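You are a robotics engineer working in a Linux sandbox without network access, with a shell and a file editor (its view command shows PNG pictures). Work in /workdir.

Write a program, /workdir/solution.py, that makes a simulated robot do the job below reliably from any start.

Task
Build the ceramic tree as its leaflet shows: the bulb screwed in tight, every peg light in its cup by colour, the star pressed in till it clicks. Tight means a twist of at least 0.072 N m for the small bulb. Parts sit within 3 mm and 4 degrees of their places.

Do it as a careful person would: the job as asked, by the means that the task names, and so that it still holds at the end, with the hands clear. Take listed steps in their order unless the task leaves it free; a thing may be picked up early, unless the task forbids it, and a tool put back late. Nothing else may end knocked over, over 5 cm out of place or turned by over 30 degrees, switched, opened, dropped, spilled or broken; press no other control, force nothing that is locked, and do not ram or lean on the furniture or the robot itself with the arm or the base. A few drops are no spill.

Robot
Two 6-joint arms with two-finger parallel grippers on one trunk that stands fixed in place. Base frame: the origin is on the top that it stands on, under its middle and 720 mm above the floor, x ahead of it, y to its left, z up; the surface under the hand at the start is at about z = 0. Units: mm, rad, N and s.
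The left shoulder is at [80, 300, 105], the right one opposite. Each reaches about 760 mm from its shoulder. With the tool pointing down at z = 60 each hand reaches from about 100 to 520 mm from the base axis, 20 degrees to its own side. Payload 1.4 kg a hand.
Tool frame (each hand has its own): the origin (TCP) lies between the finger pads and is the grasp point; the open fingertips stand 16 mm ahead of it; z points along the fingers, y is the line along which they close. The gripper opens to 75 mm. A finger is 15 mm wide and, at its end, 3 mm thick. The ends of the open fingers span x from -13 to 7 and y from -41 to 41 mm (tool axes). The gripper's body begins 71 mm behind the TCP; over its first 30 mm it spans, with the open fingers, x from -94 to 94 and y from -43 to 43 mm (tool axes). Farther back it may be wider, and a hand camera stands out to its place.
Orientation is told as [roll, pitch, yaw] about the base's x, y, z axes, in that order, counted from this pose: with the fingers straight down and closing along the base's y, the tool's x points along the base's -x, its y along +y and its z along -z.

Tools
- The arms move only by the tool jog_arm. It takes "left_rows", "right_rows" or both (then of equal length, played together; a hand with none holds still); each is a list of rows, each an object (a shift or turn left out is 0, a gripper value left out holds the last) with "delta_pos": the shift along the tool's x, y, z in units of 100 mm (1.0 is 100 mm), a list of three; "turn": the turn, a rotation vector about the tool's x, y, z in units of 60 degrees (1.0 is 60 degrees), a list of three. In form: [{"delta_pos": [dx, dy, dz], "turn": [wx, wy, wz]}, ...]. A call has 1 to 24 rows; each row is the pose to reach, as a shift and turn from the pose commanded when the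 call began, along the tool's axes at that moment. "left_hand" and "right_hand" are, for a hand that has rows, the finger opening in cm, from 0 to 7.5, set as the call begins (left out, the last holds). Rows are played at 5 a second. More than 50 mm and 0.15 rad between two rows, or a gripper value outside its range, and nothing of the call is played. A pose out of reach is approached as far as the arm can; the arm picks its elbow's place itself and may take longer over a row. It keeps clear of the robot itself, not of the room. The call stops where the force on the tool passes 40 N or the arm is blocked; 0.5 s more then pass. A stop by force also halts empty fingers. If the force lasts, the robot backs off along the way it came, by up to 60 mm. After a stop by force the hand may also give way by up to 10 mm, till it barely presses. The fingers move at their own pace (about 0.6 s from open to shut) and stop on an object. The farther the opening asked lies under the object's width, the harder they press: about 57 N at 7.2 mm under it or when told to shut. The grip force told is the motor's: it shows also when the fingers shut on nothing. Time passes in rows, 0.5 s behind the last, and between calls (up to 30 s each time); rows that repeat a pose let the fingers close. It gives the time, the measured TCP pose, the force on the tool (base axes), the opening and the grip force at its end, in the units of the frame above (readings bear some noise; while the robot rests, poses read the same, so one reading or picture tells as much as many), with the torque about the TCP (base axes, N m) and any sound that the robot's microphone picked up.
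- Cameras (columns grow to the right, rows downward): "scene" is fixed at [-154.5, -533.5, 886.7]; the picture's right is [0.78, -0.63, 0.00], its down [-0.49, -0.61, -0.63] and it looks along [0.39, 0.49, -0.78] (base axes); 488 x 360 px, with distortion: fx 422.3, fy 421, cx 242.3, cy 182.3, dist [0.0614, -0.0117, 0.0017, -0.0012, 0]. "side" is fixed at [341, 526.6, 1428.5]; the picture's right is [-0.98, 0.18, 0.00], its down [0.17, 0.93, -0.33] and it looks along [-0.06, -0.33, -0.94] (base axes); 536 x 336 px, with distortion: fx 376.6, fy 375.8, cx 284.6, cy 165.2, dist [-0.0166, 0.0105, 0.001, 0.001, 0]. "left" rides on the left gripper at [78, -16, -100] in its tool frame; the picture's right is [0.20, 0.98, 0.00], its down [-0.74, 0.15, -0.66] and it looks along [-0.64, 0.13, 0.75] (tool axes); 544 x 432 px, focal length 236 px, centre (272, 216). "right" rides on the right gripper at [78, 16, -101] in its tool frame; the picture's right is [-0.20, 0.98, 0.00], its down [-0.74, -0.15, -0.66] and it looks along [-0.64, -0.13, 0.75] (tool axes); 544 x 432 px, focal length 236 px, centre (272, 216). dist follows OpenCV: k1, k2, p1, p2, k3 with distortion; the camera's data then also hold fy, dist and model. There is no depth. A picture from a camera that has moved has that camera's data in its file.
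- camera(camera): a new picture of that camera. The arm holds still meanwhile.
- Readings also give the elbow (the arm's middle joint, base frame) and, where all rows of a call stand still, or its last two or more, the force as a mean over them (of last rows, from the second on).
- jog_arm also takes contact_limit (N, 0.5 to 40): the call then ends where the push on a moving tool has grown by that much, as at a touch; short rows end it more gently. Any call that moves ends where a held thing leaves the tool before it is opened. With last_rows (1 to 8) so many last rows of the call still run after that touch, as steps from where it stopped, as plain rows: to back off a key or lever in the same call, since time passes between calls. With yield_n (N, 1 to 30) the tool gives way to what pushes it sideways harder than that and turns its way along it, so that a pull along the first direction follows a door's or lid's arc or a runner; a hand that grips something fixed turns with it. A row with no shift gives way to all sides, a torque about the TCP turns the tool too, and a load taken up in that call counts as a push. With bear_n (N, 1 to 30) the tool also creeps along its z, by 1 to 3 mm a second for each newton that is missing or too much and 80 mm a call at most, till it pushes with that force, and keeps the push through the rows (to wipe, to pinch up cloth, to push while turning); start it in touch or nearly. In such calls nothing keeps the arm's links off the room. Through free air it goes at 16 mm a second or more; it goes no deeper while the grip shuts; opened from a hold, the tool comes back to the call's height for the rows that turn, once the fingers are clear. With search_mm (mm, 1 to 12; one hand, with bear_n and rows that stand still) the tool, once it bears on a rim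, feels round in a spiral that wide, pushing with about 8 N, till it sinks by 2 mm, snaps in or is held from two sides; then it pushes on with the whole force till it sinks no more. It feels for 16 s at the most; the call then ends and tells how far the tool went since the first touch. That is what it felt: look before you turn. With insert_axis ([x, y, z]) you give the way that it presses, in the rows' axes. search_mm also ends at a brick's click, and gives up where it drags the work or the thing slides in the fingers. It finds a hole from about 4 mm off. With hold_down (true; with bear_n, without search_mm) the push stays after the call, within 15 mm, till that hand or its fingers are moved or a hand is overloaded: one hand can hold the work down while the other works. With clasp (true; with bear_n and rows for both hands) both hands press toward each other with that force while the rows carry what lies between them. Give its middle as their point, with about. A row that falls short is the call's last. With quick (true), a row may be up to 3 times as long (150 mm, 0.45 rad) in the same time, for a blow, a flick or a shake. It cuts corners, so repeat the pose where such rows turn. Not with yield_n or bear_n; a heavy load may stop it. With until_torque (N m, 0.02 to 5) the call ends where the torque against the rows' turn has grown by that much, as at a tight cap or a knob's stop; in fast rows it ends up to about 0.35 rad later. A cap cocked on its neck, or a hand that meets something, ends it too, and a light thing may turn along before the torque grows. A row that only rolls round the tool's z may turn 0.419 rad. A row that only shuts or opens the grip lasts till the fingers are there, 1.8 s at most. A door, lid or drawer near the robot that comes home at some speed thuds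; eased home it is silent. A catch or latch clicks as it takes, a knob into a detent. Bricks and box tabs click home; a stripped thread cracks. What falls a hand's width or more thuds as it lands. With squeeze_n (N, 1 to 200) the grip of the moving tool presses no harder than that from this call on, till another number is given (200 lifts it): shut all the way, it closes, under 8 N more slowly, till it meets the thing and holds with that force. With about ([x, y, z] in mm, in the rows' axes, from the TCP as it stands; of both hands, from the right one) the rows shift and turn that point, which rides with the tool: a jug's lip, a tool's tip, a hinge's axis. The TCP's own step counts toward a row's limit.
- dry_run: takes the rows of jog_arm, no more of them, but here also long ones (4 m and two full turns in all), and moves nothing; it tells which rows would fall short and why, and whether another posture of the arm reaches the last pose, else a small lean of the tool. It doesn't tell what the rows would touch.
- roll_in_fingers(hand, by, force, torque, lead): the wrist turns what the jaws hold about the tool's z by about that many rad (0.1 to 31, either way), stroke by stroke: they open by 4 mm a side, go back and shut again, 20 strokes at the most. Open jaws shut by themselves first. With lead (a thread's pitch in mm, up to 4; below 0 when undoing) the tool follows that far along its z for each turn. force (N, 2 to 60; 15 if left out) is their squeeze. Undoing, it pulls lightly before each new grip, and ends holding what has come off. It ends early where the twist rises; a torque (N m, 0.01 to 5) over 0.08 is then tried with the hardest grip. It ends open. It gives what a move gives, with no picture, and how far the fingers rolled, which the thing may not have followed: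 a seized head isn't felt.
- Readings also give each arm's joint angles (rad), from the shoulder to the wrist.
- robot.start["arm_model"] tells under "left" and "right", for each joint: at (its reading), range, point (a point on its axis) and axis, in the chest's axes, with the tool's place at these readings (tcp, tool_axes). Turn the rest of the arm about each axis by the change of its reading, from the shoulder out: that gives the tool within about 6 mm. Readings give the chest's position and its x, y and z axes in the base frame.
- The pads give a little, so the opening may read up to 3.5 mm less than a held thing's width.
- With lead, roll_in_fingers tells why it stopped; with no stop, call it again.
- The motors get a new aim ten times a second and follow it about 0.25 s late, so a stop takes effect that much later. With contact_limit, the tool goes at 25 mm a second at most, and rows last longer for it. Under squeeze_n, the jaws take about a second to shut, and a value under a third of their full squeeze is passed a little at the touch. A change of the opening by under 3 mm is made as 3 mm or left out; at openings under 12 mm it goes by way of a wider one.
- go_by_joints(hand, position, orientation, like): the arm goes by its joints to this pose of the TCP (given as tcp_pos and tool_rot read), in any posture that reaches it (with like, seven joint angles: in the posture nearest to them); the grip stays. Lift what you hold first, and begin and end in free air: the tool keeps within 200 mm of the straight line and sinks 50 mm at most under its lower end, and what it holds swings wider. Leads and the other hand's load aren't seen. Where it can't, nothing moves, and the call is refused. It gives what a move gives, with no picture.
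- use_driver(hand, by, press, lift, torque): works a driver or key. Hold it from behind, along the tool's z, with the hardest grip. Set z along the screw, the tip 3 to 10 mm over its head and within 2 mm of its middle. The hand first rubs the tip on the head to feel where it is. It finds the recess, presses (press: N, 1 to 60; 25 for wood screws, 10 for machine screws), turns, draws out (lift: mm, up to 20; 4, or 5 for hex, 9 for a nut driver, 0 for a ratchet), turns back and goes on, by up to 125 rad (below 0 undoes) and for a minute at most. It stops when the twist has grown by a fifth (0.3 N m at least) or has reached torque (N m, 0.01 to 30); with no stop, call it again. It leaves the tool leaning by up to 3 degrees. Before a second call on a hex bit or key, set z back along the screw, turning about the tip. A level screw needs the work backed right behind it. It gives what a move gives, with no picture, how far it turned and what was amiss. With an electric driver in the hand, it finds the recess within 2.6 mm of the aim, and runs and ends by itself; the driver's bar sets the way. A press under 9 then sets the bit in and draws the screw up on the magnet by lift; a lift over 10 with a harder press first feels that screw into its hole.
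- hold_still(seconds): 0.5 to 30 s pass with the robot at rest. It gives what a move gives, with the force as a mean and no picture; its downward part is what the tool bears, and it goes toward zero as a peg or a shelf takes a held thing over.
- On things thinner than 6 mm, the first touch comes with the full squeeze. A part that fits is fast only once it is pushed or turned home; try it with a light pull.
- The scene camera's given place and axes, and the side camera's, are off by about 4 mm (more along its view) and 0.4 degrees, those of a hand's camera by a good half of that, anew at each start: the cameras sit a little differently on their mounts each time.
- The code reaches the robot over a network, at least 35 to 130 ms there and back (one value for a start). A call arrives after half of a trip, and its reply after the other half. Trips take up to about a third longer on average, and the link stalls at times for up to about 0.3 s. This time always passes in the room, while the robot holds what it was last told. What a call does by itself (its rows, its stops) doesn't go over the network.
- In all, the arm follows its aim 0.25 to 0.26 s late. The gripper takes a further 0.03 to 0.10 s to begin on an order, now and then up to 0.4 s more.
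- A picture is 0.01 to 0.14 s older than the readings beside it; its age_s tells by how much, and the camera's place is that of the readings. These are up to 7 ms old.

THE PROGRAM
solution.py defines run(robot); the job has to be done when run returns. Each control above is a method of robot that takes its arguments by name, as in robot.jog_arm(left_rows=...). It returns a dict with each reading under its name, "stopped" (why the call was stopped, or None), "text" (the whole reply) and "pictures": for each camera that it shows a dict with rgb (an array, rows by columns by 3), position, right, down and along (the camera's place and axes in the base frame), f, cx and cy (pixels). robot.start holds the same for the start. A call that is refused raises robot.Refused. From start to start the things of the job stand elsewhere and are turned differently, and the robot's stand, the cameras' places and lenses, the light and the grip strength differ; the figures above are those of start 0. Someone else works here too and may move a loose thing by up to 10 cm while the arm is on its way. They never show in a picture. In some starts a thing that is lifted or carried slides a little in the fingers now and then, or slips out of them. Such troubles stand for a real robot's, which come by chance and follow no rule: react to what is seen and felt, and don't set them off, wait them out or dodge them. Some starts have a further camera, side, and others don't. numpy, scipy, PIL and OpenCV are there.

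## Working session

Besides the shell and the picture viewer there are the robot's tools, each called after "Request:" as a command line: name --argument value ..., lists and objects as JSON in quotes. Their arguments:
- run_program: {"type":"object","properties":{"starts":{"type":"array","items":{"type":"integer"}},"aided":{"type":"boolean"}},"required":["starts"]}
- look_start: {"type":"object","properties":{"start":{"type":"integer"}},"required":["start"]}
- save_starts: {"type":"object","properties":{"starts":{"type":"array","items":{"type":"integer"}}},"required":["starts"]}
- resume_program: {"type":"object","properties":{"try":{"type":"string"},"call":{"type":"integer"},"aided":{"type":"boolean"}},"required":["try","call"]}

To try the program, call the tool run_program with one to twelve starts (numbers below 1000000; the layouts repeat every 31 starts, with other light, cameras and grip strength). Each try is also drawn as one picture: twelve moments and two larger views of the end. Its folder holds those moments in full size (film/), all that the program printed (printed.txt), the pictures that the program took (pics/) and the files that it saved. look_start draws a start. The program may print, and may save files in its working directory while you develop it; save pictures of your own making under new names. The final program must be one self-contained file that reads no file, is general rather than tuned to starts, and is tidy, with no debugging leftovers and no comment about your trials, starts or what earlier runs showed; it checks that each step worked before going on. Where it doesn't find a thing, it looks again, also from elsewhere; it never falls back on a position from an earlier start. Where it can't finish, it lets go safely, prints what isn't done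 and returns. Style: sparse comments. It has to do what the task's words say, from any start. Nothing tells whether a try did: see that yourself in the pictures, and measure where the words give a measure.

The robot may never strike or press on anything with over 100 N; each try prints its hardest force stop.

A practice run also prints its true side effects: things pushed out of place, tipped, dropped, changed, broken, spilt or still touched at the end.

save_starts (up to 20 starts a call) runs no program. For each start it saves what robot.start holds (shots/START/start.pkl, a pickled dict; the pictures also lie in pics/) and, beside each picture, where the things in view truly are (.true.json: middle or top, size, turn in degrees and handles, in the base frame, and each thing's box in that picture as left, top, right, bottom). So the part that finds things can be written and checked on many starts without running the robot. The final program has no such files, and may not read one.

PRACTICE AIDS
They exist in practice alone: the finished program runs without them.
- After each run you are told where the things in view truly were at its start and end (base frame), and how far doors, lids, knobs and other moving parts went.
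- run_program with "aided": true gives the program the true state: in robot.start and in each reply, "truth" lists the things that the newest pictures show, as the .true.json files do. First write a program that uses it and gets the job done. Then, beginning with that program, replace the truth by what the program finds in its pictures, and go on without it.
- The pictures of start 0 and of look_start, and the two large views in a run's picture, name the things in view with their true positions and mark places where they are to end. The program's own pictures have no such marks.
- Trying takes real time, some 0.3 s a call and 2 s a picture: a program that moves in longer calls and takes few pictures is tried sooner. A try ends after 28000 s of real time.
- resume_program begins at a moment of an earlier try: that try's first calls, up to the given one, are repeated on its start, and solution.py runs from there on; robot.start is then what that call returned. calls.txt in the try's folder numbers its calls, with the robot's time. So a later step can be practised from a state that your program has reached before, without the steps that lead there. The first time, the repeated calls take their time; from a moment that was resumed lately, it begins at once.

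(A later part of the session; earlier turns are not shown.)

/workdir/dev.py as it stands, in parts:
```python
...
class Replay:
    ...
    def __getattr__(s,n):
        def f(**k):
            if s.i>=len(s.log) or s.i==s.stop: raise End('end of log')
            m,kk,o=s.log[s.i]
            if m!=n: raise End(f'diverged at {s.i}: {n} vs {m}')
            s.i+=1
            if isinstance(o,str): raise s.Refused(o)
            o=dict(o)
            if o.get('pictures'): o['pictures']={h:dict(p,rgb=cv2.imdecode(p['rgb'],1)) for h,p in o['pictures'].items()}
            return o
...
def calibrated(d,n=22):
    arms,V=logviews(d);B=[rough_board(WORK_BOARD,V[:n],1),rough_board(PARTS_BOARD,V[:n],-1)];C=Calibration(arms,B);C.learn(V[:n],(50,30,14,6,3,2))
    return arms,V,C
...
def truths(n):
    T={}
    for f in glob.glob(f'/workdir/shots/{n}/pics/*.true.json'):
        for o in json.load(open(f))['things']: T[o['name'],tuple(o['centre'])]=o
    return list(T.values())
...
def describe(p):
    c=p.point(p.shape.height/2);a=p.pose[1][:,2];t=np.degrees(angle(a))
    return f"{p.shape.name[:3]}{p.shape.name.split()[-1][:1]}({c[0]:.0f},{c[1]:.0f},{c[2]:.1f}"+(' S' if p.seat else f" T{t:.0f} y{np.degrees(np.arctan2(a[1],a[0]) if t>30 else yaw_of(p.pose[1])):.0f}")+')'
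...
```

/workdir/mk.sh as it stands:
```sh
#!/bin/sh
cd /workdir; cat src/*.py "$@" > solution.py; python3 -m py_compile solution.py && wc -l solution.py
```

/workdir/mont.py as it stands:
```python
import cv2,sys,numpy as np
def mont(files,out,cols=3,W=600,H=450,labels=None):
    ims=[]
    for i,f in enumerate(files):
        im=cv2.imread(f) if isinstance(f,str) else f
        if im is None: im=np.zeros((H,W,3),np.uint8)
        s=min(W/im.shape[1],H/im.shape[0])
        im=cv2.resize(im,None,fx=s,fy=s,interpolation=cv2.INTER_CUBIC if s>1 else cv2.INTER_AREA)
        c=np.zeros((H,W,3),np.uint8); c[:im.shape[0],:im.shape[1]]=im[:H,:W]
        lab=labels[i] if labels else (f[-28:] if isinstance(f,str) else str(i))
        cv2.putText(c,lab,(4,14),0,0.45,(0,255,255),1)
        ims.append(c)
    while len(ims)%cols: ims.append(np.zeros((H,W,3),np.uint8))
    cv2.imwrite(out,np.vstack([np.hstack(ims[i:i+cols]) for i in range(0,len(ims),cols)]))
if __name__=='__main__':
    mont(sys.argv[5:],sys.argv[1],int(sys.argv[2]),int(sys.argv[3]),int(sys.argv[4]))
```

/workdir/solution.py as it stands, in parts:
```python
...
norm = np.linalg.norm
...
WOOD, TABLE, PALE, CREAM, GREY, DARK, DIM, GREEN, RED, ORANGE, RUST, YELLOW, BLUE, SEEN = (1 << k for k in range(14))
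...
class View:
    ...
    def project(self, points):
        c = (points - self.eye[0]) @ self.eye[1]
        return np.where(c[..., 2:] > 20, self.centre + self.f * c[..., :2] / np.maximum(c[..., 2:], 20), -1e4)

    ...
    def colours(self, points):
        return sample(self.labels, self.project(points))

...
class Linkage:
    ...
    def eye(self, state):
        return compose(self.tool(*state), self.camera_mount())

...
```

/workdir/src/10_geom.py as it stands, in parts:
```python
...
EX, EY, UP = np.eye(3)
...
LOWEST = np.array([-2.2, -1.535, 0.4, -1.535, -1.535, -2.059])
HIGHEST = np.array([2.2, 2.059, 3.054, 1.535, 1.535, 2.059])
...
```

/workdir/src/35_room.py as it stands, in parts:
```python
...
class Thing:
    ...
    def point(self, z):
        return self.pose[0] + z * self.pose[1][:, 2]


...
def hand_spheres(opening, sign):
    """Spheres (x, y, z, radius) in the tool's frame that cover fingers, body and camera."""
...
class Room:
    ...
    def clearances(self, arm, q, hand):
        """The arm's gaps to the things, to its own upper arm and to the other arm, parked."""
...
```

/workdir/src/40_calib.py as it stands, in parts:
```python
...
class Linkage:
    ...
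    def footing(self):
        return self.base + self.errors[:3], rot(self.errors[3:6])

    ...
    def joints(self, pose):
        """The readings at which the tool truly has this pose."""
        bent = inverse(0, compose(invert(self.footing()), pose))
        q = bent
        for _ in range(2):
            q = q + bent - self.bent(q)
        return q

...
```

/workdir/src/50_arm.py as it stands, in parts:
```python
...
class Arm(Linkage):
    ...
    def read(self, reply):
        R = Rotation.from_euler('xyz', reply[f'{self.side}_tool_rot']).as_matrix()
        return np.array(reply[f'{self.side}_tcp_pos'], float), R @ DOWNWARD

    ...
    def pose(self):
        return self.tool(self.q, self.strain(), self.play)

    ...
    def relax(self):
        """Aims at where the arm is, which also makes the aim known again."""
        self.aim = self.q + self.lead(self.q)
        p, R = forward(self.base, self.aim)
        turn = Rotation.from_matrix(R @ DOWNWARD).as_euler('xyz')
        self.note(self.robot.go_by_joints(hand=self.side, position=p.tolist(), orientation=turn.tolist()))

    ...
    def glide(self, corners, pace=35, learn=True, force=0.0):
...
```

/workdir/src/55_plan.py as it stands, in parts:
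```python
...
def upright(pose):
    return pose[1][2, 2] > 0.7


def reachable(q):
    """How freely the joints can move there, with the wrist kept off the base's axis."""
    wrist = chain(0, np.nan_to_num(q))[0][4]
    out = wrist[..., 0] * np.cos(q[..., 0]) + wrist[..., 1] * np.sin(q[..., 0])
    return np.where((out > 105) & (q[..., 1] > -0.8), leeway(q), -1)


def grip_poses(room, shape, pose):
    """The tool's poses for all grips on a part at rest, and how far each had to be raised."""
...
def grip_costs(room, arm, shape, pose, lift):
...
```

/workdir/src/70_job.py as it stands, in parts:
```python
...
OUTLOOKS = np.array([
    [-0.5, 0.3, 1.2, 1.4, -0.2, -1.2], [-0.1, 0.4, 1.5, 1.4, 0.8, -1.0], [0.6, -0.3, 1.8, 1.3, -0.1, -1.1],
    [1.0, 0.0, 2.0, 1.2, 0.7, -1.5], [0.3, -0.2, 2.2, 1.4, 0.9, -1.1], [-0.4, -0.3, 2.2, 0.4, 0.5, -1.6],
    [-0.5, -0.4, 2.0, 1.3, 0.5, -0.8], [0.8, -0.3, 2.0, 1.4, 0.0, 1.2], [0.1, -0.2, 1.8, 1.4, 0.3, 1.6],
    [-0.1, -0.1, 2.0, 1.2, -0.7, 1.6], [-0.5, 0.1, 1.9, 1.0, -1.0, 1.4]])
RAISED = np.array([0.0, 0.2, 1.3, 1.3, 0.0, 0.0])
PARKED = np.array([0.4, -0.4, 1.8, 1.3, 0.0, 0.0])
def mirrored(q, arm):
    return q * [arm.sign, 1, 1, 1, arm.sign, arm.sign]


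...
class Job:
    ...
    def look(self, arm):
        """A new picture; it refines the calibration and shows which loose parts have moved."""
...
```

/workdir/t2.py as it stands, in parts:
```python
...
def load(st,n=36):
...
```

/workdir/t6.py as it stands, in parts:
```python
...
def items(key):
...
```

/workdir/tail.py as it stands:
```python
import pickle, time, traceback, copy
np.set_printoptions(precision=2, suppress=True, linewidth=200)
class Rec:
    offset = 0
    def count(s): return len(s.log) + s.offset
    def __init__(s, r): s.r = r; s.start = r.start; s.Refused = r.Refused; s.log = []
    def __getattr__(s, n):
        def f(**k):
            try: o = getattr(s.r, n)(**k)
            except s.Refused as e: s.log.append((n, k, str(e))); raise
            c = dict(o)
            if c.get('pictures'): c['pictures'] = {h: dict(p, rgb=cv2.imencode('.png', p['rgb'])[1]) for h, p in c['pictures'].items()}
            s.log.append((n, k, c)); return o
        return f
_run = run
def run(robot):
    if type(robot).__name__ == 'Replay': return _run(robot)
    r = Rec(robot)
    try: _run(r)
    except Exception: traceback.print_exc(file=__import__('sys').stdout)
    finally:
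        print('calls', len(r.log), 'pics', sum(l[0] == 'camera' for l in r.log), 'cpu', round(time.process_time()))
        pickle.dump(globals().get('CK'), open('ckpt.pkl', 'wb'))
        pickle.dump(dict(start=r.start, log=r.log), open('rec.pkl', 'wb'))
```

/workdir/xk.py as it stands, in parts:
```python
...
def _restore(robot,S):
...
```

```bash
cd /workdir && cat > t23.py <<'E'
from dev import *
d=sys.argv[1];R=Replay(d);ims=[];sc=float(sys.argv[2]);box=[int(x) for x in sys.argv[3].split(',')]
cams=[i+1 for i,l in enumerate(R.log) if l[0]=='camera']
for n in sys.argv[4:]:
    n=min(cams,key=lambda c:abs(c-int(n)));p=list(R.log[n-1][2]['pictures'].values())[0];im=cv2.imdecode(p['rgb'],1)[box[1]:box[3],box[0]:box[2],::-1]
    im=cv2.resize(im,None,fx=sc,fy=sc,interpolation=cv2.INTER_CUBIC).copy();cv2.putText(im,str(n),(5,20),0,.7,(0,255,255),2);ims.append(im)
w=max(1,1400//ims[0].shape[1]);ims+= [ims[0]*0]*(-len(ims)%w if len(ims)>w else 0)
cv2.imwrite('v/a.png',np.vstack([np.hstack(ims[i:i+w]) for i in range(0,len(ims),w)]))
E
python3 t23.py runs/016_start9 2.2 190,120,350,300 55 62 66 68 82 86 100 661
```

```text
(no output)
```

View /workdir/v/a.png

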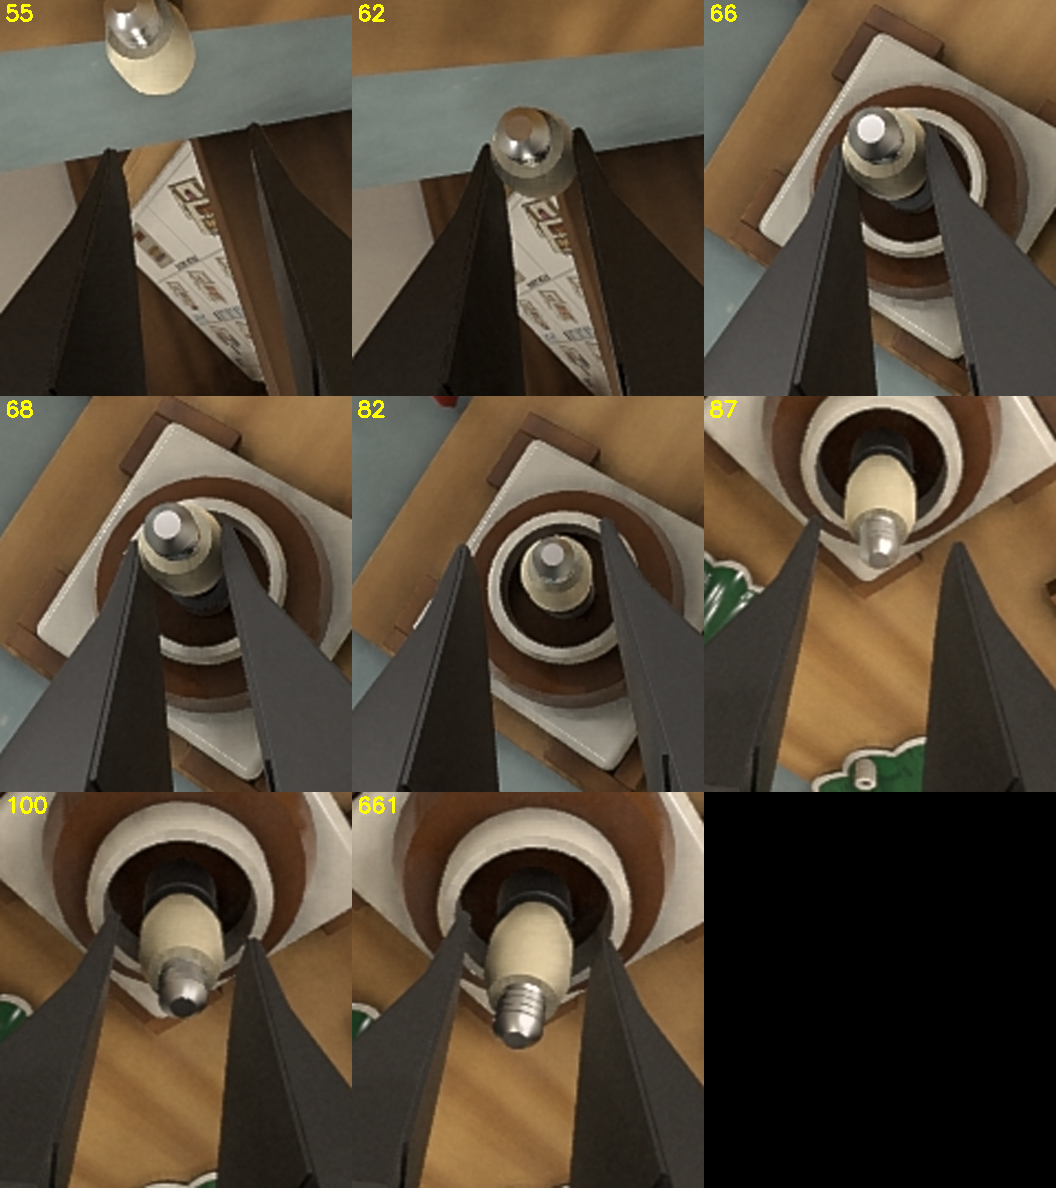

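```bash
cd /workdir && ls -l --time-style=full-iso solution.py runs/016_start*/printed.txt runs/016_start3/solution.py | cut -c30-; du -sh runs/016_start3; cat > t24.py <<'E'
from dev import *
ims=[]
for d,c in (('016_start9',(408,-475,21)),('016_start3',(388,-367,21)),('016_start26',(338,-395,21))):
    arms,V,C=calibrated('runs/'+d);c=np.array(c,float)
    near=sorted([v for v in V[:22] if (abs(v.project(c)-v.centre)<v.centre-20).all() and v.colours(c[None,None])[0,0]>0],key=lambda v:norm(v.eye[0]-c))[:6]
    row=[];row2=[]
    for v in near:
        u=v.project(c).astype(int);sl=np.s_[u[1]:u[1]+70,u[0]:u[0]+70];pad=lambda a:cv2.copyMakeBorder(a,35,35,35,35,0)[sl]
        row.append(cv2.resize(pad(v.rgb[...,::-1].astype('u1')),(210,210),interpolation=2))
        o=np.zeros(v.labels.shape+(3,),'u1');o[:]=(255,0,255)
        for b,col in {WOOD:(60,110,150),GREY:(100,100,100),TABLE:(150,130,90),DARK:(40,40,40),PALE:(255,255,255),CREAM:(120,230,255)}.items(): o[v.labels&b>0]=col
        row2.append(cv2.resize(pad(o),(210,210),interpolation=0))
    for r in(row,row2): ims.append(np.hstack(r+[r[0]*0]*(6-len(r))))
cv2.imwrite('v/a.png',np.vstack(ims))
E
python3 t24.py
```

```text
5 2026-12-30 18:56:52.419598734 +0000 runs/016_start11/printed.txt
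9 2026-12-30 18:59:33.564102349 +0000 runs/016_start26/printed.txt
7 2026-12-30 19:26:35.796366516 +0000 runs/016_start3/printed.txt
1 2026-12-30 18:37:47.907502792 +0000 runs/016_start3/solution.py
3 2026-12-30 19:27:47.049553129 +0000 runs/016_start9/printed.txt
1 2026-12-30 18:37:02.412952687 +0000 solution.py
107M	runs/016_start3
```

View /workdir/v/a.png

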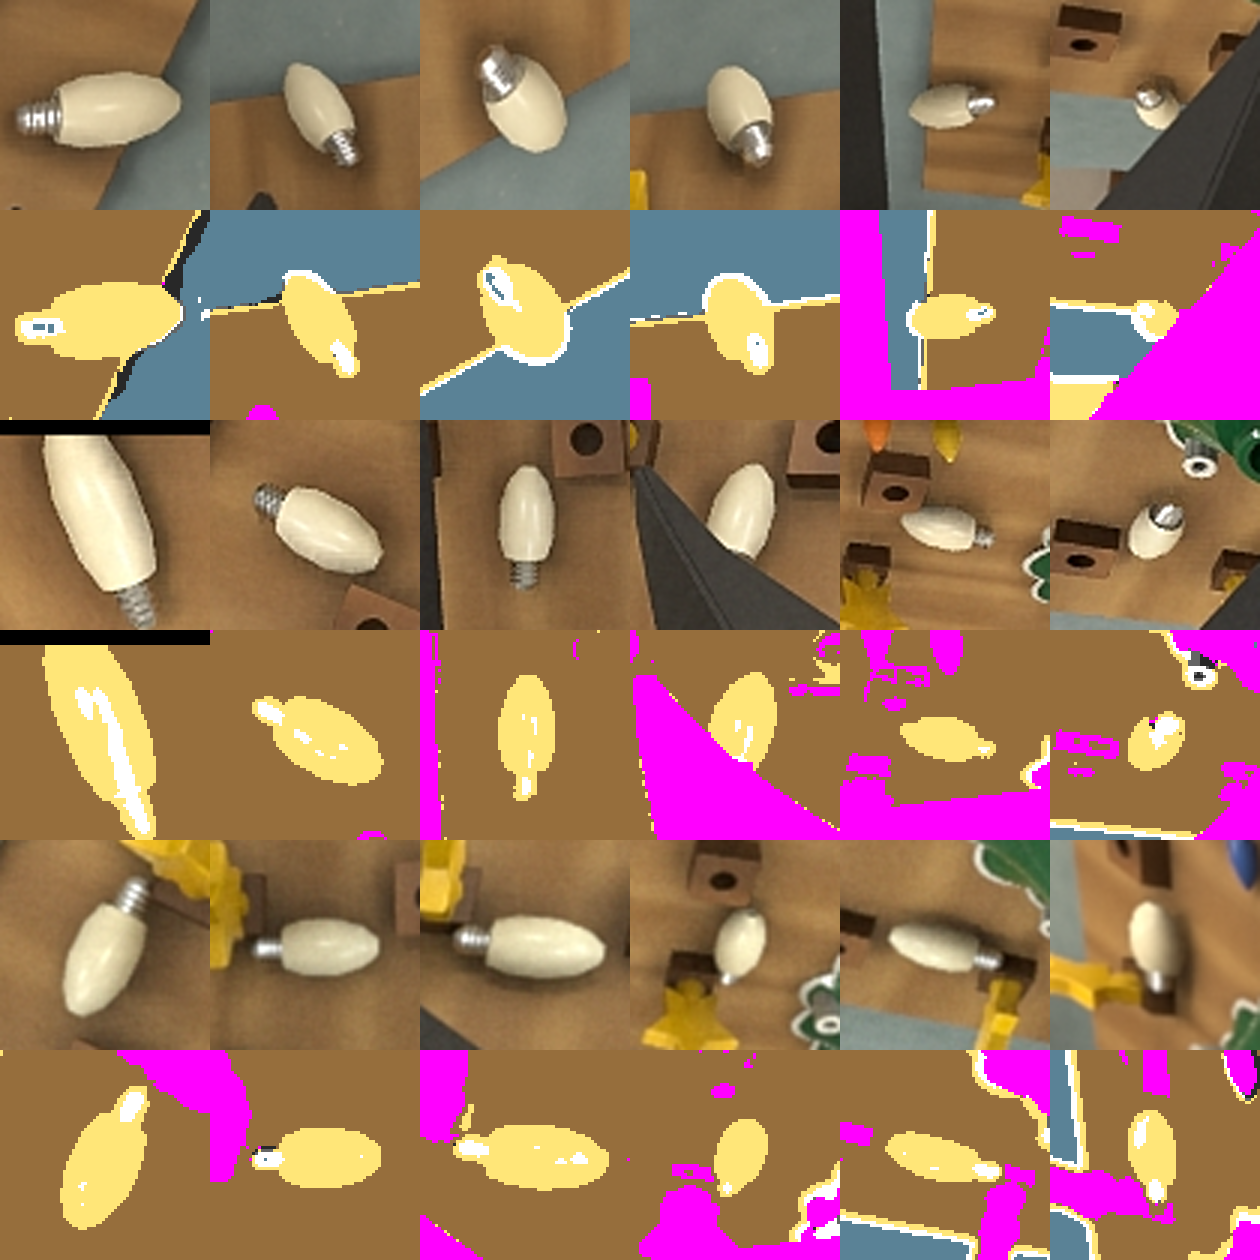

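```bash
cd /workdir && python3 - <<'E'
from dev import *
print([o for o in truths(11) if o['tilt']>30][1])
exec(open('xk.py').read().split('CK={}')[0])
import copy
for d in ('016_start11','016_start9','016_start26','016_start3'):
    CK=pickle.load(open(f'runs/{d}/ckpt.pkl','rb'));n=min(CK);j=_restore(Replay('runs/'+d),CK[n])
    T=truths(int(d.split('start')[1]))
    for p in j.room.parts:
        if not upright(p.pose):
            o=min(T,key=lambda o:norm(p.point(p.shape.height/2)-o['centre']))
            print(d,describe(p),o['centre'],o['yaw'],[round(grip_costs(j.room,a,p.shape,p.pose,30).min(),1) for a in j.arms])
E
```

```text
{'name': 'red peg light', 'centre': [163.0, 321.0, 6.0], 'size': [13.0, 12.0, 33.0], 'yaw': -91.0, 'tilt': 90, 'foot_top_z': [-3.0, 15.0]}
016_start11 redl(166,320,6.0 T90 y-2) [163.0, 321.0, 6.0] -91.0 [np.float64(inf), np.float64(inf)]
016_start11 yell(300,-182,16.5 T90 y-12) [305.0, -178.0, 16.0] -101.0 [np.float64(inf), np.float64(6.3)]
016_start11 oral(134,-366,6.2 T92 y-141) [140.0, -365.0, 6.0] -55.0 [np.float64(inf), np.float64(6.6)]
016_start9 bulb(408,-475,20.9 T86 y118) [315.0, -410.0, 27.0] -149.0 [np.float64(inf), np.float64(1.9)]
016_start9 yell(297,-548,6.2 T87 y79) [298.0, -550.0, 6.0] -11.0 [np.float64(inf), np.float64(3.2)]
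016_start9 yell(202,-237,6.8 T88 y-10) [204.0, -240.0, 6.0] 79.0 [np.float64(8.8), np.float64(4.9)]
016_start9 blul(154,196,5.8 T90 y105) [159.0, 194.0, 6.0] 15.0 [np.float64(inf), np.float64(inf)]
016_start26 bulb(338,-395,21.3 T90 y178) [352.0, -392.0, 21.0] -91.0 [np.float64(inf), np.float64(2.7)]
016_start26 redl(246,304,15.9 T90 y1) [257.0, 306.0, 16.0] -89.0 [np.float64(3.2), np.float64(inf)]
016_start26 blul(255,-328,16.2 T91 y10) [268.0, -325.0, 16.0] 100.0 [np.float64(inf), np.float64(3.5)]
016_start26 oral(251,-296,16.4 T88 y-3) [264.0, -293.0, 16.0] 87.0 [np.float64(inf), np.float64(3.6)]
016_start3 bulb(388,-367,20.7 T92 y-95) [383.0, -364.0, 21.0] -13.0 [np.float64(inf), np.float64(3.0)]
016_start3 redl(240,506,6.1 T92 y117) [228.0, 506.0, 6.0] 28.0 [np.float64(3.4), np.float64(inf)]
```

```bash
cd /workdir && cat > t25.py <<'E'
from dev import *
exec(open('xk.py').read().split('CK={}')[0])
for d,at in (('016_start11',(166,320)),('016_start9',(154,196))):
    CK=pickle.load(open(f'runs/{d}/ckpt.pkl','rb'));n=min(CK);j=_restore(Replay('runs/'+d),CK[n]);room=j.room
    p=min(room.parts,key=lambda p:norm(p.pose[0][:2]-at));things=room.fixed+room.parts
    for arm in j.arms:
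      tools,rise=grip_poses(room,p.shape,p.pose);print(d,arm.side,arm.footing()[0])
      for a in range(36):
        row=[]
        for t in range(25):
            if rise[a,t]>5.5 or tools[1][a,t,2,2]>0.1: row.append('    ');continue
            q=np.array([arm.joints((tools[0][a,t]+h*UP,tools[1][a,t])) for h in(0,10,30)])
            if np.isnan(q).any(): row.append(' nan');continue
            m=np.minimum(q-LOWEST,HIGHEST-q).min(0)
            if m.min()<.05: row.append(f'  q{m.argmin()+1}');continue
            if reachable(q).min()<0: row.append('   w');continue
            g=room.clearances(arm,q,hand_spheres(24.5,arm.sign)).min(0)
            row.append(f'c{g.argmin():02d} '[:3].rjust(4) if g.min()<.8 else '  ok')
        if any(r.strip() not in('','nan') for r in row): print(f'{a*10:3d}',''.join(row))
    print([(i,type(t.shape).__name__,t.pose[0].round()) for i,t in enumerate(things) if i in(2,3,4,5,7,11,12,13,17)],len(things))
E
python3 t25.py
```

```text
016_start11 left [ 55.527 299.383 104.128]
 80                                                   q6  q6                                      q6  q6
 90                                                   q6  q6  q6  q6  q6  q6  q6  q6  q6  q6  q6  q6  q6
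100                                                   q6  q6  q6                              q6  q6  q6
260  c12 c12                                      q4  q4                                                
270  c12 c12 c12 c32 c32 c07 c07  q4  q4  q4  q4  q4  q4                                                
280  c12 c12 c12                              q4  q4  q4                                                
016_start11 right [  64.878 -298.914  100.02 ]
[(2, 'Stand', array([295., 184.,  10.])), (3, 'Box', array([295., 184.,  10.])), (4, 'Box', array([574.,  97.,  -0.])), (5, 'Round', array([0., 0., 0.])), (7, 'Box', array([274., 412.,  -0.])), (11, 'Box', array([ 56., 299.,   0.])), (12, 'Round', array([ 56., 299.,   0.])), (13, 'Box', array([  0., 750.,   0.])), (17, 'Box', array([   0.,    0., -100.]))] 36
016_start9 left [ 61.957 299.794 103.859]
 80                                                   q6  q6  q6                             c12 c12 c12
 90                                                   q6  q6  q6  q6   w   w   w   w   w c12 c12 c12 c12
100                                                   q6  q6                                     c12 c12
260   q6  q6  q6                               w   w   w                                                
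270   q6  q6  q6   w   w   w   w   w   w   w   w   w   w                                                
280   q6  q6                                       w   w                                                
016_start9 right [  59.699 -298.866  101.635]
 80                                                  nan nan nan                             nan  q6  q6
 90                                                  nan nan nan nan nan nan nan nan nan nan nan  q6  q6
100                                                  nan nan                                     nan  q6
[(2, 'Stand', array([291.,  91.,  10.])), (3, 'Box', array([291.,  91.,  10.])), (4, 'Box', array([572.,   9.,  -0.])), (5, 'Round', array([0., 0., 0.])), (7, 'Box', array([265., 319.,  -0.])), (11, 'Box', array([ 62., 300.,   0.])), (12, 'Round', array([ 62., 300.,   0.])), (13, 'Box', array([  0., 750.,   0.])), (17, 'Box', array([   0.,    0., -100.]))] 36
```

```bash
cd /workdir && cat > xs.py <<'E'
def run(robot):
    for arm in Job(robot).arms:
        arm.relax()
        arm.glide([mirrored(RAISED, arm)])
        for q in OUTLOOKS:
            arm.glide([mirrored(q, arm)])
            arm.look()
        arm.glide([mirrored(PARKED, arm)])
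E
./mk.sh xs.py tail.py
```

```text
1616 solution.py
```

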